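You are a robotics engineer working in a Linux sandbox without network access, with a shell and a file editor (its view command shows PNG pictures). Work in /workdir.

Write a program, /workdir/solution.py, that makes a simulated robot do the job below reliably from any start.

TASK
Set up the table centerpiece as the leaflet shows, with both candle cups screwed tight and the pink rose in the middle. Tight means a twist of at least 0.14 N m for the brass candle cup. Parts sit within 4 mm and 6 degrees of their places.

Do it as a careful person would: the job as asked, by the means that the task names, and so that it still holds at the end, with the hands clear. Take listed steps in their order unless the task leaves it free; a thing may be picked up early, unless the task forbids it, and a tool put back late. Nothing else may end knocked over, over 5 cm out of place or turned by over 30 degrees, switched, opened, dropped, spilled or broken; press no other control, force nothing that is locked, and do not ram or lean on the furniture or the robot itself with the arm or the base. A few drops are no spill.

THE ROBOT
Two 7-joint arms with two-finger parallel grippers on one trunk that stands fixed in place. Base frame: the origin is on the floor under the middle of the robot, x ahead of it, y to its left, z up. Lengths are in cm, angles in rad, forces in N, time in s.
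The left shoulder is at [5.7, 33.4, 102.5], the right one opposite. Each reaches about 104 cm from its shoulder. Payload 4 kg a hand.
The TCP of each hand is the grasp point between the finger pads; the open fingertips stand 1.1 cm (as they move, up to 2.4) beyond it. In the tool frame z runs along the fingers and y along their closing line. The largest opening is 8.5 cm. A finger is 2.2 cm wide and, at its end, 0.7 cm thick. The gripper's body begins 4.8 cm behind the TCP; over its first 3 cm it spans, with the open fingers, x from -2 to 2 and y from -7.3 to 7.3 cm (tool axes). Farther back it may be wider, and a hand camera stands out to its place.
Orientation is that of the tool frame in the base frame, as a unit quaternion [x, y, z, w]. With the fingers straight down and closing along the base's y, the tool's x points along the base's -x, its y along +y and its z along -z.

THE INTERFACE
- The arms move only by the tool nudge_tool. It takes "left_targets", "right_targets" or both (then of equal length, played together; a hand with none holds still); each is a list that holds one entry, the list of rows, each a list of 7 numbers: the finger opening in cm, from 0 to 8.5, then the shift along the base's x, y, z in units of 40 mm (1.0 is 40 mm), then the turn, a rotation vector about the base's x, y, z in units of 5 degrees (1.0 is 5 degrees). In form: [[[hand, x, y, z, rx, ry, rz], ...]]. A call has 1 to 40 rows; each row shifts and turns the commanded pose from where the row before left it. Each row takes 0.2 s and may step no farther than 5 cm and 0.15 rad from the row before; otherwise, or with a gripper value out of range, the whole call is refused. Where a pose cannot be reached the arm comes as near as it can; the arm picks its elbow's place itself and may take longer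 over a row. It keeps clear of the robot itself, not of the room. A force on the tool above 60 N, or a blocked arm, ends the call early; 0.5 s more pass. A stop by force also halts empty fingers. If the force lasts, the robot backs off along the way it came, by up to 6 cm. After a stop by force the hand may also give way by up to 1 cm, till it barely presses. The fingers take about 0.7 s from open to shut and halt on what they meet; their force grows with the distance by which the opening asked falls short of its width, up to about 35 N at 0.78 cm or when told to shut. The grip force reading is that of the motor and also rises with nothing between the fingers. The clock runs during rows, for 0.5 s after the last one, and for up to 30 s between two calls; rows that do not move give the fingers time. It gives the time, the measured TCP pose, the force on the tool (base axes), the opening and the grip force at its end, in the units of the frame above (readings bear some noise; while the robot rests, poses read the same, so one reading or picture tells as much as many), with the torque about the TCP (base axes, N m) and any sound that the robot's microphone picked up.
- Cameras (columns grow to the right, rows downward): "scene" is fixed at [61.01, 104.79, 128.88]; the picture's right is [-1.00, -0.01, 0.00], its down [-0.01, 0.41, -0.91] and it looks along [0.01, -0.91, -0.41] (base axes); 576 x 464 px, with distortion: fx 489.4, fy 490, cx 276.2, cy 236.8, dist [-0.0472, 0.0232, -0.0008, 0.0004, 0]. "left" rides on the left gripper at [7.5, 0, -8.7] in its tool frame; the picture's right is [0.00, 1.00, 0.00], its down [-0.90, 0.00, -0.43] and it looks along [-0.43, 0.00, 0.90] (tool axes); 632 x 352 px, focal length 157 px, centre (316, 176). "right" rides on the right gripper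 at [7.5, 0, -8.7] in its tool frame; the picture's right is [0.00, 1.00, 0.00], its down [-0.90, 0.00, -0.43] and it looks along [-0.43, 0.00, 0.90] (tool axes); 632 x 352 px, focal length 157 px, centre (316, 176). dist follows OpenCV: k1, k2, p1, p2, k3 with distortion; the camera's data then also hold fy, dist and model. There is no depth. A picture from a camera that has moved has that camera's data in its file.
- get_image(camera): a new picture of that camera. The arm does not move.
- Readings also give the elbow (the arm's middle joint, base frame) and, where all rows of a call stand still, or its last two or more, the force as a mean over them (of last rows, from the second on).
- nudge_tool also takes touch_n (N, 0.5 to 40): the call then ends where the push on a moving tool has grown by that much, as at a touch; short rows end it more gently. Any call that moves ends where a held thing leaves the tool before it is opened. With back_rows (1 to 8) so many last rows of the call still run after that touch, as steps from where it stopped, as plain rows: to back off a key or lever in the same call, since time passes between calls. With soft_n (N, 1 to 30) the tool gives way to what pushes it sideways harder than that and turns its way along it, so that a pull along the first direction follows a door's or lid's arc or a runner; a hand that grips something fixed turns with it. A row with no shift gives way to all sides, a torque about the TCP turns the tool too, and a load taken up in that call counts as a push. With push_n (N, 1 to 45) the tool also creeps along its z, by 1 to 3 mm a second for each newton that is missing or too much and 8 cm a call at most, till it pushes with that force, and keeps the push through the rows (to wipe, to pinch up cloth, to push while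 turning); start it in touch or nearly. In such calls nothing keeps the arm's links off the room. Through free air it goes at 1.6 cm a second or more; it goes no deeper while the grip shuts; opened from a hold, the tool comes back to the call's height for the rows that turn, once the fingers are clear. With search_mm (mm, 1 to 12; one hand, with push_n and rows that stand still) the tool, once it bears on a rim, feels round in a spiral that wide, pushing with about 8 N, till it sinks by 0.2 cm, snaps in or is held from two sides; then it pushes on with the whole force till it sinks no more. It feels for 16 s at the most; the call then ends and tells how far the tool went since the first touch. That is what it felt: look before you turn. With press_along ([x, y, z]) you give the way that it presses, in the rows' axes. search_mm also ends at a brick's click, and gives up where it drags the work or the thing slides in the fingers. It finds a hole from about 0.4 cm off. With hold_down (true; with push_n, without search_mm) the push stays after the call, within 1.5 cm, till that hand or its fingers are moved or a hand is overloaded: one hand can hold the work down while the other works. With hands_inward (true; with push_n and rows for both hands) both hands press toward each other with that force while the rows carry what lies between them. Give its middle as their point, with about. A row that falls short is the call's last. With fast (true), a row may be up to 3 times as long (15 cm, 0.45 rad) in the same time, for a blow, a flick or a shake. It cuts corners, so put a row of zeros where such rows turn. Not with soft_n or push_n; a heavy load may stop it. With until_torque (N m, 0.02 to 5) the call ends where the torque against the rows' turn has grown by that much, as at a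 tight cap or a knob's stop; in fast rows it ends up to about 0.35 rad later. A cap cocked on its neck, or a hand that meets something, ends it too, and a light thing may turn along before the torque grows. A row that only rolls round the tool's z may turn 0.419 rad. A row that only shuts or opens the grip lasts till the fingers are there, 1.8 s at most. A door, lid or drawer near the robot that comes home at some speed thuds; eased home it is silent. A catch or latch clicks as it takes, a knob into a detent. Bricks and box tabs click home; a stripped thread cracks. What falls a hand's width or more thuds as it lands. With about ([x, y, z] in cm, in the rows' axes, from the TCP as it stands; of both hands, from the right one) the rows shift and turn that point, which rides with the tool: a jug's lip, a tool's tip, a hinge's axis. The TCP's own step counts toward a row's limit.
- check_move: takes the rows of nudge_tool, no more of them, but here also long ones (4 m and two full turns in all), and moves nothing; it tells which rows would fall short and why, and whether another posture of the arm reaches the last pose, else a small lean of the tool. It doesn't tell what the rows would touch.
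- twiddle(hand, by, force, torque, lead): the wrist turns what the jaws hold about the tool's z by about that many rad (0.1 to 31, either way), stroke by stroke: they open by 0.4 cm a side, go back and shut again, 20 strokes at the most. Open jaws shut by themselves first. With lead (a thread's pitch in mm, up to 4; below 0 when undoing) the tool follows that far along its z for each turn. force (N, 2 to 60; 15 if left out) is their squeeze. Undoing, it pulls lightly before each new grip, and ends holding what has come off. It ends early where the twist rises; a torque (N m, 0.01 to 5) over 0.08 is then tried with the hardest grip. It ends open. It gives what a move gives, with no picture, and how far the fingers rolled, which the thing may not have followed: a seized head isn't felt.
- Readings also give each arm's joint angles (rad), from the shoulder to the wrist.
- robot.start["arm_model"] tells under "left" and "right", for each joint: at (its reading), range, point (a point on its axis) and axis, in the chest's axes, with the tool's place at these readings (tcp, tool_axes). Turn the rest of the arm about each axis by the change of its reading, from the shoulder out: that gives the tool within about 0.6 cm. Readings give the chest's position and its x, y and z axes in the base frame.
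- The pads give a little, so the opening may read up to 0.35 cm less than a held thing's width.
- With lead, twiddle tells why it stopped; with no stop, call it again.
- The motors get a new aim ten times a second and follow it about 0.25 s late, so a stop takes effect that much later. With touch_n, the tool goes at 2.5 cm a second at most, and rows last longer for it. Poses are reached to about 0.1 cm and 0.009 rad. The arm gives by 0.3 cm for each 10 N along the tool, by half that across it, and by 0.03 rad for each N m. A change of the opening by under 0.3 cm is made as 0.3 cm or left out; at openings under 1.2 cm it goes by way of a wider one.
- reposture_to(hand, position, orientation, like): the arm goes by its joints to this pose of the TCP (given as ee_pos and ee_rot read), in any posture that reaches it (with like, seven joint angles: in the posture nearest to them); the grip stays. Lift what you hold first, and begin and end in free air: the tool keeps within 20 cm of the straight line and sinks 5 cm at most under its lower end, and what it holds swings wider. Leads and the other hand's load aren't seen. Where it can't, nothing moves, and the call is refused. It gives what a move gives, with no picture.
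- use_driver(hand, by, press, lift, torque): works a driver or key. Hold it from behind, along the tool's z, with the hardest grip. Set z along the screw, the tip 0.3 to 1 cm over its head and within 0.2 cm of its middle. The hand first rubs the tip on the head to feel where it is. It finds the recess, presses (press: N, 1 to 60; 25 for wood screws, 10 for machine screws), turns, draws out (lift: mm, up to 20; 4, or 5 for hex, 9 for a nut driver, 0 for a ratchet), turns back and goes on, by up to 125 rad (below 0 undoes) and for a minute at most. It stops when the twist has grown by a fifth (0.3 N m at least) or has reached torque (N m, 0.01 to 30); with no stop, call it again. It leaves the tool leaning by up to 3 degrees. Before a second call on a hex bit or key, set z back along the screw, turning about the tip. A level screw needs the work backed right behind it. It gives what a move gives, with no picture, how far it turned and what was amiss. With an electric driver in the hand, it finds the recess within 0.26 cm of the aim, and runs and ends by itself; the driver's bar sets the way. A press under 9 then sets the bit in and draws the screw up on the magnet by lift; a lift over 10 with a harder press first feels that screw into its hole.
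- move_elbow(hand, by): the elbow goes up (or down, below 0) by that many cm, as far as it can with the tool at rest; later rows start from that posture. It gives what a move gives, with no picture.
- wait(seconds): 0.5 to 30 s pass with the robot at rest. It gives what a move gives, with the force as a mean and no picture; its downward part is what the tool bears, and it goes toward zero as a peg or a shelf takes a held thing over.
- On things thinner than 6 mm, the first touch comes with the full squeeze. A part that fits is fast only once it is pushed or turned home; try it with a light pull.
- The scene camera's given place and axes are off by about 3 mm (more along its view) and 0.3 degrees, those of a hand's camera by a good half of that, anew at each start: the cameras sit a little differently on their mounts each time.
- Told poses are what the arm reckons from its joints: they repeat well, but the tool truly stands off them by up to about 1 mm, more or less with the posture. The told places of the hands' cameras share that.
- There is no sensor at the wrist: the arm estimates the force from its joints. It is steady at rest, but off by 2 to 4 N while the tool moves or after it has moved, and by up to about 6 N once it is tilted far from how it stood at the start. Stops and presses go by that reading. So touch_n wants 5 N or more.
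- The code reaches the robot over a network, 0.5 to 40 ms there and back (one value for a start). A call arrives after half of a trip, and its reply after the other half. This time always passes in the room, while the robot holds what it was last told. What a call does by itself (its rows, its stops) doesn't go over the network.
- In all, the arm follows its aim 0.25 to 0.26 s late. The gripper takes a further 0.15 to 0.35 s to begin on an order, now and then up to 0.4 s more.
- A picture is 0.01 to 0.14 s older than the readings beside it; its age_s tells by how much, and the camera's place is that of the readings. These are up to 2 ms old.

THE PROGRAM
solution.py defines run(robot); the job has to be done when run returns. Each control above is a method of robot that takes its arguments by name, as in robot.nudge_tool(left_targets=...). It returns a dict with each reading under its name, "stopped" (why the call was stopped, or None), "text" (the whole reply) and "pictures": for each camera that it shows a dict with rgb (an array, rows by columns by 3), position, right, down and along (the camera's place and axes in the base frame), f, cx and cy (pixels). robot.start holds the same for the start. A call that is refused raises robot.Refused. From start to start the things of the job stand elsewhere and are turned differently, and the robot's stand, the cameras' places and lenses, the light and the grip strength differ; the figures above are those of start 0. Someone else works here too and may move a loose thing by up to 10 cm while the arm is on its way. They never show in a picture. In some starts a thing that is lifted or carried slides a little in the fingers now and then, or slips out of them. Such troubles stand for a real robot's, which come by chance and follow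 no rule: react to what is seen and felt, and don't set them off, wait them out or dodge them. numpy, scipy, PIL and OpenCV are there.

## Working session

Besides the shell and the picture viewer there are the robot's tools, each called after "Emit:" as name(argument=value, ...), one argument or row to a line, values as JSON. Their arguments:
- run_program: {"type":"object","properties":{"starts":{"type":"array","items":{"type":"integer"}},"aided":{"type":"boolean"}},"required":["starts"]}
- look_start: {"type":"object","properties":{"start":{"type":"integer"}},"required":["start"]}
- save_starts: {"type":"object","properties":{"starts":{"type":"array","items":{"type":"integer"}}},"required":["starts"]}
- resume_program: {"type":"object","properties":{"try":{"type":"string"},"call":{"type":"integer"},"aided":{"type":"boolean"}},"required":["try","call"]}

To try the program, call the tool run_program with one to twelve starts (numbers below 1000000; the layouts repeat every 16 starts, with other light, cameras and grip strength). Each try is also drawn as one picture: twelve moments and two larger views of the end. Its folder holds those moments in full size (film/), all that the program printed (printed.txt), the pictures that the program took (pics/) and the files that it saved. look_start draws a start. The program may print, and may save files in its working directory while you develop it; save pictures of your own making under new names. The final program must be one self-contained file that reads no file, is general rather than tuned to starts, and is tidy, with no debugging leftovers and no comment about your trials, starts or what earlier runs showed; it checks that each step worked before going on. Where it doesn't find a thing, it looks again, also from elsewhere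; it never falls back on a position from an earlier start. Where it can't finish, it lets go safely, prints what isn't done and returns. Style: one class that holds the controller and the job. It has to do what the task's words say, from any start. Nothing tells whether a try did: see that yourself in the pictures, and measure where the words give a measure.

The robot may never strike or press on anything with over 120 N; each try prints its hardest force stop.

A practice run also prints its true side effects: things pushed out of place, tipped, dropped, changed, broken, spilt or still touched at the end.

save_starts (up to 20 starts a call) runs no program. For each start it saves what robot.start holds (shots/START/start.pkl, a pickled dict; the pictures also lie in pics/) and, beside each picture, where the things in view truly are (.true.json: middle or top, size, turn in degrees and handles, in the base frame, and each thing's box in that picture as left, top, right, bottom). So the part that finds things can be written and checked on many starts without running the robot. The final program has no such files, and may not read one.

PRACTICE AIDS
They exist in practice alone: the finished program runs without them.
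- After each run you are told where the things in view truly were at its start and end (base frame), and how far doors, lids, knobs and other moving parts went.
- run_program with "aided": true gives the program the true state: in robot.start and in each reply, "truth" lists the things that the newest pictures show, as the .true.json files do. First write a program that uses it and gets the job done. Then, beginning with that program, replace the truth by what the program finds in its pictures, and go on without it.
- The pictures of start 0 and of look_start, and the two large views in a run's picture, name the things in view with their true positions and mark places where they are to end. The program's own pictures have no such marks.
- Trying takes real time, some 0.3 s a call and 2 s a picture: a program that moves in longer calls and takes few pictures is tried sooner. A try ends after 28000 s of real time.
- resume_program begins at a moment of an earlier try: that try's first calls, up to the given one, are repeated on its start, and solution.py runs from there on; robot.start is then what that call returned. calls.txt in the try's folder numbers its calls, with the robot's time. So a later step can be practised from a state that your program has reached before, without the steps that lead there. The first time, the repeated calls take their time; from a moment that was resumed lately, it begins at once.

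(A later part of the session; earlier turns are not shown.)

```bash
cd /workdir && ls && wc -l src/*.py dev/*.py && cat mk.sh && cat src/a_geometry.py
```

```text
__pycache__
data
dev
mk.sh
pics
runs
shots
solution.py
src
start0
tr.py
v
   249 src/a_geometry.py
   467 src/b_vision.py
   899 src/c_job.py
    21 dev/cam.py
     9 dev/ed.py
    34 dev/ex0.py
    74 dev/ex1.py
    20 dev/ex2.py
    41 dev/ex3.py
    17 dev/ex4.py
     8 dev/fin.py
    15 dev/gst.py
    26 dev/iktest.py
    17 dev/kin.py
    42 dev/lib.py
    14 dev/mkres.py
    16 dev/mont.py
    34 dev/survey.py
     6 dev/sv.py
    25 dev/t1.py
    27 dev/t10.py
    12 dev/t11.py
    19 dev/t12.py
    39 dev/t13.py
    10 dev/t14.py
    29 dev/t15.py
    15 dev/t16.py
    28 dev/t17.py
    14 dev/t2.py
    10 dev/t3.py
    12 dev/t4.py
    18 dev/t5.py
    33 dev/t6.py
     5 dev/t6s.py
    22 dev/t7.py
    22 dev/t8.py
     9 dev/t9.py
    11 dev/t_geo.py
    24 dev/top.py
    82 dev/trace.py
  2475 total
cd /workdir; if [ "$1" = final ]; then cat src/*.py > solution.py; else cat src/*.py dev/trace.py > solution.py; fi; python -m py_compile solution.py && echo ok
"""Sets up the table centerpiece in the leaflet's order: cups, tubes, candles, roses.

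Lengths are in cm. A pose is a 4 x 4 matrix, and most helpers take whole stacks of them.
"""
import itertools
from contextlib import suppress
from types import SimpleNamespace as Record

import cv2
import numpy as np
from scipy import ndimage
from scipy.spatial.transform import Rotation

X, Y, Z = 0, 1, 2
HANDS = ("left", "right")
OTHER = {"left": "right", "right": "left"}

# ---------------------------------------------------------------- poses


def turn(axis, angle):
    """The rotation about a coordinate axis."""
    angle = np.asarray(angle, float)
    pose = np.tile(np.eye(4), angle.shape + (1, 1))
    i, j = (axis + 1) % 3, (axis + 2) % 3
    pose[..., i, i] = pose[..., j, j] = np.cos(angle)
    pose[..., j, i] = np.sin(angle)
    pose[..., i, j] = -np.sin(angle)
    return pose


def shift(x=0.0, y=0.0, z=0.0):
    offset = np.stack(np.broadcast_arrays(x, y, z), -1)
    pose = np.tile(np.eye(4), offset.shape[:-1] + (1, 1))
    pose[..., :3, 3] = offset
    return pose


def spin(vector):
    """The rotation that a rotation vector stands for."""
    pose = np.tile(np.eye(4), vector.shape[:-1] + (1, 1))
    pose[..., :3, :3] = Rotation.from_rotvec(vector.reshape(-1, 3)).as_matrix().reshape(vector.shape + (3,))
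    return pose


def place(pose, points):
    """Points given in the frame of a pose, in the frame that holds the pose."""
    return points @ pose[..., :3, :3].swapaxes(-1, -2) + pose[..., None, :3, 3]


def local(pose, points):
    return (points - pose[:3, 3]) @ pose[:3, :3]


def length(vectors):
    return np.linalg.norm(vectors, axis=-1)


def unit(vectors):
    return vectors / np.maximum(length(vectors), 1e-9)[..., None]


def wrap(angle):
    return (angle + np.pi) % (2 * np.pi) - np.pi


def difference(start, end):
    """The shift and the rotation vector from one pose to another, in base axes."""
    change = end[..., :3, :3] @ start[..., :3, :3].swapaxes(-1, -2)
    vector = Rotation.from_matrix(change.reshape(-1, 3, 3)).as_rotvec().reshape(change.shape[:-1])
    return end[..., :3, 3] - start[..., :3, 3], vector


def between(start, end, stride=2.0, sweep=0.08):
    """Evenly spaced poses after start, up to end, along a new third last axis."""
    step, vector = difference(start, end)
    count = int(max(length(step).max() / stride, length(vector).max() / sweep)) + 1
    share = np.arange(1, count + 1)[:, None] / count
    poses = spin(vector[..., None, :] * share) @ start[..., None, :, :]
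    poses[..., :3, 3] = start[..., None, :3, 3] + step[..., None, :] * share
    return poses


def through(keys, stride=2.0, sweep=0.08):
    """Evenly spaced poses along the straight lines through key poses."""
    keys = np.broadcast_arrays(*keys)
    legs = [between(a, b, stride, sweep) for a, b in zip(keys, keys[1:])]
    return np.concatenate([keys[0][..., None, :, :]] + legs, -3)


def aim(azimuth, lean):
    """A tool that leans from straight down toward an azimuth, with its camera on top."""
    return turn(Z, azimuth) @ turn(Y, np.pi - lean) @ turn(Z, np.pi)


def along(foot, axis):
    """A pose at foot whose z is the given axis."""
    axis = unit(np.asarray(axis, float))
    return shift(*foot) @ turn(Z, np.arctan2(axis[Y], axis[X])) @ turn(Y, np.arccos(np.clip(axis[Z], -1, 1)))


# ---------------------------------------------------------------- the robot's arms

SHOULDER = {"left": np.array([6.0, 33.0, 102.5]), "right": np.array([6.0, -33.0, 102.5])}
UPPER_ARM, FOREARM, HAND_LENGTH = 42.08, 31.43, 30.95
LINKS = ((0, 0), (0, 0), (1.18, 0), (0, UPPER_ARM), (-1.28, 0), (0, FOREARM), (0, 0))
SIDE = {"left": 1, "right": -1}
JOINT_SIGN = {"left": np.array([-1, 1, 1, 1, 1, 1, 1]), "right": np.array([1, 1, -1, 1, -1, 1, -1])}
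JOINT_LOW = np.array([-3.054, -2.199, -3.054, 0.035, -3.054, -2.042, -3.054])
JOINT_HIGH = np.array([3.054, 2.199, 3.054, 2.53, 3.054, 2.042, 3.054])
LINK_RADIUS = 5.3
REACH = 72.3


def forward(hand, joints):
    """The frames of the seven joints and of the TCP."""
    angles = joints * JOINT_SIGN[hand]
    frame, frames = shift(*SHOULDER[hand]), []
    for i, (aside, link) in enumerate(LINKS):
        frame = frame @ shift(y=aside * SIDE[hand], z=link) @ turn(Y if i % 2 else Z, angles[..., i])
        frames.append(frame)
    return frames + [frame @ shift(z=HAND_LENGTH) @ turn(Z, np.pi)]


def inverse(hand, pose, swivel, flip):
    """Rough joint angles for a pose; swivel swings the elbow outward from on top, flip (+-1) bends the wrist."""
    reach = wrist_offset(hand, pose)
    bend = np.arccos(np.clip((length(reach) ** 2 - UPPER_ARM ** 2 - FOREARM ** 2) / (2 * UPPER_ARM * FOREARM), -1, 1))
    heading = np.arctan2(reach[..., Y], reach[..., X])
    upper = (turn(Z, heading) @ turn(Y, np.arccos(unit(reach)[..., Z])) @ turn(Z, -swivel * SIDE[hand])
             @ turn(Y, -np.arctan2(FOREARM * np.sin(bend), UPPER_ARM + FOREARM * np.cos(bend))))
    wrist = (upper @ turn(Y, bend)).swapaxes(-1, -2)[..., :3, :3] @ (pose @ turn(Z, np.pi))[..., :3, :3]

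    def euler(m, sign):
        return (np.arctan2(sign * m[..., Y, Z], sign * m[..., X, Z]), sign * np.arccos(np.clip(m[..., Z, Z], -1, 1)),
                np.arctan2(sign * m[..., Z, Y], -sign * m[..., Z, X]))

    ahead = np.where(upper[..., X, Z] * np.cos(heading) + upper[..., Y, Z] * np.sin(heading) < 0, -1, 1)
    return np.stack(np.broadcast_arrays(*euler(upper, ahead), bend, *euler(wrist, flip)), -1) * JOINT_SIGN[hand]


def follow(hand, joints, path):
    """The joint angles along a path, for an arm that always moves its joints least."""
    track = []
    for k in range(path.shape[-3]):
        for _ in range(2):
            frames = forward(hand, joints)
            axes = np.stack([f[..., :3, Y if i % 2 else Z] for i, f in enumerate(frames[:7])], -2)
            arms = np.stack([frames[7][..., :3, 3] - f[..., :3, 3] for f in frames[:7]], -2)
            rates = np.concatenate([np.cross(axes, arms) / 100, axes], -1) * JOINT_SIGN[hand][:, None]
            step, vector = difference(frames[7], path[..., k, :, :])
            error = np.concatenate([step / 100, vector], -1)[..., None]
            change = rates @ np.linalg.solve(rates.swapaxes(-1, -2) @ rates + 1e-5 * np.eye(6), error)
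            joints = joints + np.clip(change[..., 0], -0.3, 0.3)
        track.append(joints)
    return np.stack(track, -2)


def joint_room(joints):
    """How far the joints are from their limits, the least of them."""
    return np.minimum(joints - JOINT_LOW, JOINT_HIGH - joints).min(-1)


def fingertip(opening):
    """How far the fingertips stand beyond the TCP."""
    return np.sqrt(5.75 ** 2 - (opening / 2 - 0.57) ** 2) - 3.3


def hand_balls(opening):
    """Balls (x, y, z, radius) that cover a hand, in its tool frame."""
    gap, tip, wide = opening / 2, fingertip(opening), opening / 8.5
    finger = [(x, gap + 0.4, tip - back, 0.45) for x in (-0.68, 0.68) for back in (0.42, 1.3, 2.2, 3.1)]
    finger += [(0, gap + 1.2, tip - 4.3, 1.35), (0, gap + 1.9, tip - 5.5, 1.4),
               (0, 3.4 + 2.3 * wide, -4.8 - 1.9 * wide, 1.45), (0, 4.2 + 0.8 * wide, -6.4 - 2.2 * wide, 1.5),
               (0, 1 + gap / 2, tip / 2 - 6.7, 1.8)]
    body = [(0, 0, -10, 3.9), (0, 0, -13, 3.9), (7.6, 0, -9.4, 2.1), (5.5, 0, -12.5, 1.8), (-4.6, 0, -9.8, 2.4),
            (-4.6, 0, -11.5, 2.4), (6, 2, -18.5, 3), (6, -2, -18.5, 3)]
    body += [(x, y, -7.4, 1.5) for x in (-2.1, 2.1) for y in (-0.9, 0.9)]
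    body += [(0, 0, z, 4.7) for z in (-17.5, -21.5, -26)]
    return np.array(finger + [(x, -y, z, r) for x, y, z, r in finger] + body)


def carried(pose, balls):
    """Balls that ride on a pose."""
    centres = place(pose, balls[:, :3])
    return np.concatenate([centres, np.broadcast_to(balls[:, 3:], centres.shape[:-1] + (1,))], -1)


def link_balls(frames):
    """Balls that cover an arm from the middle of its upper arm to its wrist."""
    upper = np.array([(0, 0, z, LINK_RADIUS) for z in np.linspace(UPPER_ARM / 2, UPPER_ARM, 4)])
    lower = np.array([(0, 0, z, LINK_RADIUS) for z in np.linspace(FOREARM / 5, FOREARM, 5)])
    return np.concatenate([carried(frames[2], upper), carried(frames[4], lower)], -2)


def arm_balls(hand, joints, balls):
    frames = forward(hand, joints)
    return np.concatenate([carried(frames[7], balls), link_balls(frames)], -2)


def wrist_offset(hand, pose):
    return pose[..., :3, 3] - HAND_LENGTH * pose[..., :3, Z] - SHOULDER[hand]


def raised(hand, pose, level):
    """A pose lifted to a level, and drawn toward the shoulder as far as the arm's reach demands."""
    if level < pose[Z, 3] + 0.1:
        return pose
    pose = shift(z=level - pose[Z, 3]) @ pose
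    offset = wrist_offset(hand, pose)
    excess = max(length(offset[:2]) - np.sqrt(max(REACH ** 2 - offset[Z] ** 2, 0)) + 0.5, 0)
    return shift(*-excess * unit(offset[:2])) @ pose


# ---------------------------------------------------------------- solids


def block(pose, half):
    return Record(pose=pose, half=np.array(half, float))


def drum(pose, radius, low, high):
    return Record(pose=pose @ shift(z=(low + high) / 2), half=np.array([radius, (high - low) / 2]))


def distance(solid, points):
    """From points to the surface of a block or drum, below zero inside it."""
    offsets = np.abs(local(solid.pose, points))
    if len(solid.half) == 2:
        offsets = np.stack([np.hypot(offsets[..., X], offsets[..., Y]), offsets[..., Z]], -1)
    offsets = offsets - solid.half
    return length(np.maximum(offsets, 0)) + np.minimum(offsets.max(-1), 0)


def clearance(balls, solids):
    """The least gap between each set of balls and the solids."""
    gaps = np.full(balls.shape[:-1], 99.0)
    for solid in solids:
        near = length(balls[..., :3] - solid.pose[:3, 3]) < length(solid.half) + 10
        gaps[near] = np.minimum(gaps[near], distance(solid, balls[near][:, :3]) - balls[near][:, 3])
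    return gaps.min(-1)


def arm_solids(hand, joints):
    """Solids that cover a whole arm."""
    frames = forward(hand, joints)
    return [drum(frames[2], LINK_RADIUS, -5, UPPER_ARM + 5), drum(frames[4], LINK_RADIUS, -5, FOREARM + 5),
            drum(frames[7], 4.8, -HAND_LENGTH - 5, -6), block(frames[7] @ shift(1.5, 0, -14), (8.5, 4.5, 7.5)),
            block(frames[7] @ shift(z=-4), (2, 7.3, 6.4))]
```

```bash
cd /workdir && sed -n 1,420p src/b_vision.py
```

```text
# ---------------------------------------------------------------- pictures

TABLE = 74.0


def pose_of(state, hand):
    pose = shift(*state[hand + "_ee_pos"])
    pose[:3, :3] = Rotation.from_quat(state[hand + "_ee_rot"]).as_matrix()
    return pose


def balance(rgb, usable):
    """The picture scaled so that the pale grey of the table top reads (1, 1, 1)."""
    pixels = rgb[::3, ::3][usable[::3, ::3]] + 1
    pixels = pixels[pixels[:, 1] >= np.percentile(pixels[:, 1], 40)]
    chroma = np.log(pixels[:, ::2] / pixels[:, 1:2])
    middle = np.zeros(2)
    for radius in (0.25, 0.15, 0.08):
        spread = length(chroma - middle)
        grey = spread <= max(radius, np.percentile(spread, 3))
        middle = np.median(chroma[grey], 0)
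    return rgb / np.median(pixels[grey], 0).astype(np.float32)


def make_view(camera, picture, robot_balls, correction):
    """A pinhole picture with its camera's told pose and a mask of what the robot doesn't hide."""
    lens = np.array([[picture["f"], 0, picture["cx"] - 0.5],
                     [0, picture.get("fy", picture["f"]), picture["cy"] - 0.5], [0, 0, 1]])
    rgb = np.asarray(picture["rgb"], np.float32)
    height, width = rgb.shape[:2]
    if picture.get("dist") is not None:
        maps = cv2.initUndistortRectifyMap(lens, np.asarray(picture["dist"], float), None, lens,
                                           (width, height), cv2.CV_32FC1)
        rgb = cv2.remap(rgb, *maps, cv2.INTER_CUBIC, borderMode=cv2.BORDER_REPLICATE).clip(0, 255)
    told = shift(*picture["position"])
    told[:3, :3] = Rotation.from_matrix(np.stack([picture[k] for k in ("right", "down", "along")], 1)).as_matrix()
    told = told @ correction
    balls = robot_balls[length(robot_balls[:, :3] - told[:3, 3]) > robot_balls[:, 3] + 0.5]
    view = Record(camera=camera, told=told, pose=told, lens=lens, size=(width, height), balls=balls, maps={})
    free = ~behind_robot(view, told[:3, 3] + 90 * unit(pixel_rays(view)))
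    view.free = cv2.resize(free.astype(np.uint8), view.size, interpolation=cv2.INTER_NEAREST) > 0
    view.colour = balance(rgb, view.free)
    return view


def pixel_rays(view):
    """The rays of unit depth through every fourth pixel, in base axes."""
    rows, columns = np.mgrid[1.5:view.size[1]:4, 1.5:view.size[0]:4]
    return np.stack([columns, rows, np.ones_like(rows)], -1) @ np.linalg.inv(view.lens).T @ view.pose[:3, :3].T


def behind_robot(view, points):
    rays, centres = points - view.pose[:3, 3], view.balls[:, :3] - view.pose[:3, 3]
    nearest = unit(rays) @ centres.T
    aside = length(centres) ** 2 - nearest ** 2
    return ((nearest > 0) & (nearest < length(rays)[..., None]) & (aside < (view.balls[:, 3] + 0.1) ** 2)).any(-1)


def project(view, points):
    rays = local(view.pose, points) @ view.lens.T
    return rays[..., :2] / np.maximum(rays[..., 2:], 0.1)


def sample(image, pixels):
    pixels = pixels.astype(np.float32)
    return cv2.remap(image, pixels[..., 0], pixels[..., 1], cv2.INTER_LINEAR, borderMode=cv2.BORDER_REPLICATE)


# Each colour's hue and how far it may be off (degrees), and the least strength at which it counts in full.
COLOURS = {"brass": (-73, 13, 0.7), "glass": (-158, 26, 0.13), "wax": (6, 17, 0.7), "stem": (-115, 40, 0.22),
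           "pink": (27, 22, 0.35), "wood": (-47, 30, 0.3)}


def ramp(value, low, high):
    return np.clip((value - low) / (high - low), 0, 1)


def likeness(colour, name):
    """How much balanced pixels look like a named colour, from 0 to 1."""
    if name == "dark":
        return -np.log(colour.max(-1) + 0.1)
    logs = np.log(colour + 0.04)
    red, blue = logs[..., 0] - logs[..., 1], logs[..., 2] - logs[..., 1]
    if name == "grey":
        return ramp(np.hypot(red, blue), 0.25, 0.1)
    hue, spread, strength = COLOURS[name]
    off = np.abs(wrap(np.arctan2(blue, red) - np.radians(hue))) / np.radians(spread)
    return ramp(off, 1, 0.6) * ramp(np.hypot(red, blue), strength / 2, strength)


def evidence(view, name):
    """A map of where a picture shows a colour, or the fine grey pattern of white petals."""
    if name not in view.maps:
        smooth, square = cv2.GaussianBlur(view.colour, (0, 0), 0.6), np.ones((3, 3))
        if name == "petals":
            spread = cv2.morphologyEx(np.log(smooth[..., 1] + 0.1), cv2.MORPH_GRADIENT, square)
            found = np.maximum(ramp(spread, 0.06, 0.2), ramp(smooth[..., 1], 0.7, 0.5)) * ramp(smooth[..., 1], 0.2, 0.4)
            found = np.maximum(found * likeness(smooth, "grey"), likeness(smooth, "pink"))
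        else:
            found = likeness(smooth, name)
        if name == "stem":
            # From afar a stem is a thin dark line that has lost most of its green.
            logs, disc = np.log(smooth + 0.04), cv2.getStructuringElement(cv2.MORPH_ELLIPSE, (7, 7))
            darker = cv2.morphologyEx(logs[..., 0], cv2.MORPH_BLACKHAT, disc)
            greener = cv2.morphologyEx(cv2.blur(logs[..., 0] - logs[..., 1], (2, 2)), cv2.MORPH_BLACKHAT, disc)
            found = np.maximum(found, ramp(darker, 0.12, 0.3) * (0.45 + 0.55 * ramp(greener, 0.012, 0.04)))
        view.maps[name] = found.astype(np.float32)
    return view.maps[name]


# ---------------------------------------------------------------- searching the space over the table

CELL = 0.5
ROOM = np.array([[18.0, -42.0, TABLE - 3.75], [116.0, 68.0, TABLE + 20.0]])


def sight_depth(view, blocks):
    """How far each pixel sees before the robot or one of some blocks is in the way."""
    rays = pixel_rays(view)
    depth = np.full(rays.shape[:2], 500.0)
    for solid in blocks:
        ways, start = rays @ solid.pose[:3, :3] + 1e-9, local(solid.pose, view.pose[:3, 3])
        ends = np.stack([(-solid.half - start) / ways, (solid.half - start) / ways])
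        enter, leave = ends.min(0).max(-1), ends.max(0).min(-1)
        depth = np.where((0 < enter) & (enter < leave), np.minimum(depth, enter), depth)
    return cv2.resize(depth, view.size, interpolation=cv2.INTER_NEAREST) * view.free


def vote(views, name, blocks=(), room=ROOM):
    """For each cell of the room, the share of the pictures that see it and show a colour there."""
    nx, ny, nz = ((room[1] - room[0]) / CELL).astype(int) + 1
    total, count = np.zeros((2, nz, ny, nx), np.float32)
    for view in views:
        found = cv2.dilate(evidence(view, name), np.ones((3, 3))) if name == "stem" else evidence(view, name)
        image = np.dstack([found, sight_depth(view, blocks)]).astype(np.float32)
        matrix = view.lens @ (np.linalg.inv(view.pose) @ shift(*room[0]))[:3] * [CELL, CELL, CELL, 1]
        depths = np.add.outer(np.arange(ny) * matrix[2, 1], np.arange(nx) * matrix[2, 0]).astype(np.float32)
        for k in range(nz):
            plane = np.stack([matrix[:, 0], matrix[:, 1], matrix[:, 2] * k + matrix[:, 3]], 1)
            layer = cv2.warpPerspective(image, plane, (nx, ny), flags=cv2.INTER_NEAREST | cv2.WARP_INVERSE_MAP)
            depth = depths + np.float32(plane[2, 2])
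            seen = (depth > 3) & (depth < layer[..., 1])
            total[k] += layer[..., 0] * seen
            count[k] += seen
    return Record(origin=room[0], share=(total / (count + 1.5)).T)


def share_at(votes, points):
    cells = np.moveaxis((points - votes.origin) / CELL, -1, 0)
    return ndimage.map_coordinates(votes.share, cells, order=1, mode="grid-constant")


def best_places(votes, inside, outside, count):
    """Poses on the table at which the inside points of a template have votes and the outside points none."""
    margin = 60
    share = np.pad(np.moveaxis(votes.share, Z, 0), ((0, 0), (margin, margin), (margin, margin)), "edge")
    nx, ny = votes.share.shape[:2]
    yaws = np.radians(np.arange(-90, 270, 3))
    scores = np.zeros((len(yaws), nx, ny), np.float32)
    for score, yaw in zip(scores, yaws):
        for points, sign in ((inside, 1), (outside, -1)):
            cells = np.round((place(turn(Z, yaw), points) + [0, 0, TABLE - votes.origin[Z]]) / CELL).astype(int)
            for i, j, k in cells + [margin, margin, 0]:
                score += share[k, i:i + nx, j:j + ny] * (sign / len(points))
    found = []
    for _ in range(count):
        k, i, j = np.unravel_index(scores.argmax(), scores.shape)
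        found.append((shift(*votes.origin[:2] + CELL * np.array([i, j]), TABLE) @ turn(Z, yaws[k]), scores[k, i, j]))
        scores[:, max(i - 30, 0):i + 30, max(j - 30, 0):j + 30] = -1
    return found


def fill(votes, solid, margin, share=0.0):
    reach = length(solid.half) + margin
    low = np.maximum((solid.pose[:3, 3] - reach - votes.origin) / CELL, 0).astype(int)
    high = np.maximum((solid.pose[:3, 3] + reach - votes.origin) / CELL + 2, 0).astype(int)
    part = votes.share[low[X]:high[X], low[Y]:high[Y], low[Z]:high[Z]]
    centres = votes.origin + CELL * (np.moveaxis(np.indices(part.shape), 0, -1) + low)
    part[distance(solid, centres) < margin] = share


def best_rod(votes, size, girth, lying):
    """The middle, the direction and the mean share of the straight piece with the most votes."""
    cells = np.argwhere(votes.share > max(0.15, 0.4 * votes.share.max()))
    if not len(cells):
        return None, None, 0.0
    seeds = votes.origin + CELL * cells[np.argsort(-votes.share[tuple(cells.T)])[:3000]]
    seeds = seeds[::len(seeds) // 600 + 1]
    axes = [np.array([0.0, 0.0, 1.0])]
    if lying:
        axes += [aim(*np.radians([heading, lean]))[:3, Z] for heading in range(0, 180, 6) for lean in range(55, 126, 7)]
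    axes = np.array(axes)

    def score(middles, directions):
        steps = np.linspace(-size / 2, size / 2, 11)[:, None]
        points = middles[:, None, None] + directions[None, :, None] * steps
        if girth:
            points = (points[..., ::5, None, :] + ring(girth, 0, 8)).reshape(points.shape[:2] + (-1, 3))
        return share_at(votes, points).mean(-1)

    scores = score(seeds, axes)
    scores[seeds[:, Z] > TABLE + 7, 1:] = 0
    seed, axis = np.unravel_index(scores.argmax(), scores.shape)
    near = np.array(list(itertools.product((-0.5, -0.25, 0, 0.25, 0.5), repeat=3)))
    middles = (seeds[seed] + near + np.arange(-3, 3.1, 0.5)[:, None, None] * axes[axis]).reshape(-1, 3)
    directions = unit(axes[axis] + 0.12 * near[::3]) if axis else axes[:1]
    scores = score(middles, directions)
    middle, direction = np.unravel_index(scores.argmax(), scores.shape)
    return middles[middle], directions[direction], scores.max()


# ---------------------------------------------------------------- the things and their shapes


def ring(radius, height, count=20):
    angles = np.arange(count) * 2 * np.pi / count
    return np.stack([radius * np.cos(angles), radius * np.sin(angles), np.full(count, height)], -1)


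def lathe(*profile):
    return np.concatenate([ring(radius, height) for radius, height in profile])


def grid(xs, ys, zs):
    return np.array(list(itertools.product(xs, ys, zs)), float)


BOARD = 3.6
BOARDS = {"base": (19.0, 4.25), "rack": (14.0, 3.5)}
HOLES, STUDS = (-7.0, 0.0, 7.0), (-15.5, 15.5)
LEAFLET_SHEET = shift(0, -9.6, 0) @ turn(X, np.radians(-27))

# Convex pieces whose outlines show in a picture, each with its colour.
OUTLINES = {
    "base": [("wood", grid((-19, 19), (-4.25, 4.25), (0, BOARD)))]
    + [("dark", ring(1.2, BOARD) + [x, 0, 0]) for x in HOLES],
    "rack": [("wood", grid((-14, 14), (-3.5, 3.5), (0, BOARD)))],
    "cup": [("brass", lathe((1.1, 0), (1.1, 1.2))), ("brass", lathe((2.5, 1.2), (2.5, 1.4))),
            ("brass", lathe((1.5, 1.4), (1.5, 3.7))), ("dark", ring(1.17, 3.7))],
    "tube": [("glass", lathe((1.05, 0), (1.05, 8.8)))],
    "candle": [("wax", lathe((1.04, 0.05), (0.98, 6), (0.9, 10), (0.79, 13.6), (0.18, 15.05)))],
    "rose": [("stem", lathe((0.25, 0.08), (0.25, 14.4))),
             ("petals", lathe((0.6, 14.7), (1.5, 15.25), (1.93, 15.95), (1.98, 16.65), (1.2, 17.45)))],
}

# For each kind of part: how many there are, its colour, the stretch of its axis that shows that colour,
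# and the drums (radius, from, to) that cover it.
PARTS = {
    "cup": Record(count=2, colour="brass", shows=(1.0, 3.0), drums=((1.5, 0, 3.7), (2.5, 1.1, 1.35))),
    "tube": Record(count=3, colour="glass", shows=(0.5, 8.5), drums=((1.1, 0, 8.8),)),
    "candle": Record(count=2, colour="wax", shows=(2.5, 14.5), drums=((1.05, 0, 15.3),)),
    "rose": Record(count=3, colour="stem", shows=(1.0, 14.5), drums=((0.3, 0, 14.6), (2.1, 14.6, 17.6))),
}
ROSE_HEAD, HEAD_RADIUS = 16.1, 1.97
# How far a fallen cup is tipped when it rests on its flange and its foot or its mouth (degrees).
CUP_TIPS = (41, 113)


def middle_of(part):
    return part.pose @ shift(z=np.mean(PARTS[part.kind].shows))


def solids_of(thing):
    if thing.kind in PARTS:
        return [drum(thing.pose, *size) for size in PARTS[thing.kind].drums]
    if thing.kind == "leaflet":
        return [block(thing.pose @ LEAFLET_SHEET @ shift(0, 0.2, 15), (21.8, 1.0, 15.5)),
                block(thing.pose @ shift(0, 6, 10), (21.8, 4.5, 10)), block(thing.pose @ shift(z=1), (21.8, 9.6, 1))]
    return [block(thing.pose @ shift(z=BOARD / 2), (*BOARDS[thing.kind], BOARD / 2))]


def find_furnishings(views):
    """The base, the two racks and the leaflet, roughly, each with a score."""
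    votes, found = vote(views, "wood"), []
    for kind, count in (("base", 1), ("rack", 2)):
        long, wide = BOARDS[kind]
        inside = grid(np.linspace(0.8 - long, long - 0.8, 8), (0.8 - wide, wide - 0.8), [BOARD - 0.3])
        outside = np.concatenate([grid(np.linspace(-long, long, 6), (-wide - 1.2, wide + 1.2), [BOARD + 0.3]),
                                  grid((-long - 1.2, long + 1.2), (-2, 0, 2), [BOARD + 0.3])])
        for pose, score in best_places(votes, inside, outside, count):
            found.append(Record(kind=kind, pose=pose, score=score))
            fill(votes, solids_of(found[-1])[0], 0.5)
    # The drawings of the wooden base on the leaflet, each from one end to the other, across and up the sheet.
    drawings = [((-19, 19.9), (-11.3, 18.8)), ((-9.3, 19.1), (-1.3, 18)), ((0.6, 19.1), (8.5, 18)),
                ((-8.5, 5.7), (3.3, 4)), ((6.3, 8), (18.8, 8)), ((6.3, 5.8), (18.8, 5.8))]
    printed = np.concatenate([np.linspace((a[0], 0, a[1]), (b[0], 0, b[1]), 4) for a, b in drawings])
    blank = np.concatenate([printed[:12] - [0, 0, 2.8], printed[12:16] - [0, 0, 2.6], printed[16:20] + [0, 0, 2.5]])
    pose, score = best_places(votes, place(LEAFLET_SHEET, printed), place(LEAFLET_SHEET, blank), 1)[0]
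    return found + [Record(kind="leaflet", pose=pose, score=score)]


def find_table(views, boards):
    """The table top as a block, from the corner that it turns toward the robot."""
    votes = vote(views, "grey", boards, np.array([[10.0, -45.0, TABLE], [80.0, 45.0, TABLE]]))
    for board in boards:
        fill(votes, board, 0.5, 0.8)
    inside, outside = (grid(np.arange(2, 29, 2), side * np.array([0.4, 0.9, 1.5]), [0]) for side in (1, -1))
    corner, _ = best_places(votes, *(np.vstack([edge, edge[:, [Y, X, Z]]]) for edge in (inside, outside)), 1)[0]
    return block(corner @ shift(59.5, 59.5, -2.5), (60, 60, 2.5))


def seen_share(views, name, points):
    """The mean evidence for a colour at some points, over the pictures that show them."""
    total, count = 0.0, 0
    for view in views:
        pixels = project(view, points)
        shown = in_picture(view, pixels) & ~behind_robot(view, points)
        total += sample(evidence(view, name), pixels[None])[0] @ shown
        count += shown.sum()
    return total / (count + 1)


def in_picture(view, pixels, margin=2):
    return ((pixels > margin) & (pixels < np.array(view.size) - 1 - margin)).all(-1)


def head_points(pose):
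    return place(pose, np.concatenate([ring(1.3, ROSE_HEAD + 0.5, 8), ring(0.9, ROSE_HEAD - 0.5, 6)]))


def end_shade(views, pose):
    """How dark the foot of a tube looks; its closed end is darker than its mouth."""
    return seen_share(views, "dark", place(pose, lathe((0.9, 0.15), (0.5, 0.4), (0.9, 0.6))))


def find_parts(views, kind, count, solids):
    """The likeliest places of parts of one kind outside the given solids, roughly, each with a score."""
    part, found = PARTS[kind], []
    votes = vote(views, part.colour, [solid for solid in solids if len(solid.half) == 3])
    for solid in solids:
        fill(votes, solid, 0.3)
    for _ in range(count):
        middle, axis, score = best_rod(votes, np.ptp(part.shows), 1.5 * (kind == "cup"), kind != "cup")
        if middle is None:
            break
        poses = [along(middle - way * np.mean(part.shows), way) for way in (axis, -axis)]
        if kind == "rose":
            poses.sort(key=lambda pose: -seen_share(views, "petals", head_points(pose)) - 0.1 * np.tanh(10 * pose[Z, Z]))
        found.append(Record(kind=kind, pose=poses[0], score=score))
        fill(votes, drum(poses[0], part.drums[0][0], -2.5, part.drums[-1][2] + 1), 2.1)
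    return found


# ---------------------------------------------------------------- fitting outlines to edges


def contour(view, thing):
    """Points on a thing's outline in a picture, with their outward normals and their pieces' colours."""
    hulls = []
    for colour, corners in OUTLINES[thing.kind]:
        corners = place(thing.pose, corners)
        facing = colour != "dark" or unit(view.pose[:3, 3] - corners[0]) @ thing.pose[:3, Z] > 0.6
        if facing and local(view.pose, corners)[:, Z].min() > 1.5:
            corners = corners[cv2.convexHull(project(view, corners).astype(np.float32), returnPoints=False)[:, 0]]
            corners = np.concatenate([corners, corners[:1]])
            pixels = project(view, corners)
            sides = np.diff(pixels, axis=0)
            hulls.append((colour, corners, pixels, unit(sides[:, ::-1] * [1, -1])))
    for colour, corners, pixels, normals in hulls:
        run = np.concatenate([[0], np.cumsum(length(np.diff(corners, axis=0)))])
        count = int(np.clip(length(np.diff(pixels, axis=0)).sum() / 2, 8, 120))
        spots = (np.arange(count) + 0.5) * run[-1] / count
        points = np.stack([np.interp(spots, run, column) for column in corners.T], -1)
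        outer = np.ones(count, bool)
        for other_colour, _, other_pixels, other_normals in hulls:
            if other_colour == colour and other_pixels is not pixels:
                outer &= ((project(view, points)[:, None] - other_pixels[:-1]) * other_normals).sum(-1).max(-1) > 0.7
        yield colour, points[outer], normals[np.searchsorted(run, spots) - 1][outer]


def edges(view, thing, solids, reach):
    """For each visible outline point: the point, its normal, the pixels from it to the edge, and a weight."""
    found = [np.zeros((0, 7))]
    for colour, points, normals in contour(view, thing):
        pixels = project(view, points)
        shown = in_picture(view, pixels, 4) & ~behind_robot(view, points)
        sight = points[:, None] + unit(view.pose[:3, 3] - points)[:, None] * np.geomspace(0.5, 16, 12)[:, None]
        for solid in solids:
            if length(solid.pose[:3, 3] - thing.pose[:3, 3]) < length(solid.half) + 30:
                shown &= distance(solid, sight).min(-1) > 0
        if not shown.any():
            continue
        points, normals, pixels = points[shown], normals[shown], pixels[shown]
        steps = np.arange(-reach - 3, reach + 3.1, 0.5)
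        line = pixels[:, None] + normals[:, None] * steps[:, None]
        colours, like = sample(view.colour, line), sample(evidence(view, colour), line)
        change = length(colours[:, 7:-5] - colours[:, 5:-7])
        gate = np.maximum(like[:, 2:-10], like[:, 4:-8]) - np.minimum(like[:, 9:-3], like[:, 12:])
        if colour == "stem":
            change *= colours[:, 7:-5, 0] > colours[:, 5:-7, 0]
        if colour == "glass":
            # Seen along its axis, glass shows no tint, so that any edge has to do.
            steep = np.abs(unit(view.pose[:3, 3] - points) @ thing.pose[:3, Z])
            gate = np.maximum(gate, 0.5 * ramp(steep, 0.75, 0.9)[:, None])
        steps = steps[6:-6]
        peak = (change * ramp(gate, 0.1, 0.6) / (1 + (steps / reach) ** 2)).argmax(-1)[:, None]
        top = np.take_along_axis(change, peak, 1)
        around = np.maximum(change - 0.5 * top, 0) * (np.abs(steps - steps[peak]) < 1.6) + 1e-9 * (steps == steps[peak])
        weights = ramp(np.take_along_axis(gate, peak, 1), 0.1, 0.5) * ramp(top, 0.02, 0.08)
        lit = (colours.max((1, 2)) > 0.42) | (weights[:, 0] > 0.2)
        found.append(np.column_stack([points, normals, around @ steps / around.sum(-1), weights])[lit])
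    return np.concatenate(found)


def nudged(pose, change):
    return pose @ shift(*change[:3]) @ spin(change[3:])


def refine(things, views, solids, slacks, reaches=(5, 3, 2, 2), mounts=None):
    """Moves things till their outlines lie on the pictures' edges, and notes how much of each outline does.

    A slack is (frame, six spreads): how far that thing may shift along and turn about that frame's axes.
    With mounts (camera: six spreads) the cameras' places are corrected too, and the corrections returned.
    """
    cameras = list(mounts or {})
    spreads = np.concatenate([spread for _, spread in slacks] + [mounts[camera] for camera in cameras])
    changes = np.zeros((len(things) + len(cameras), 6))
    for view in views:
```

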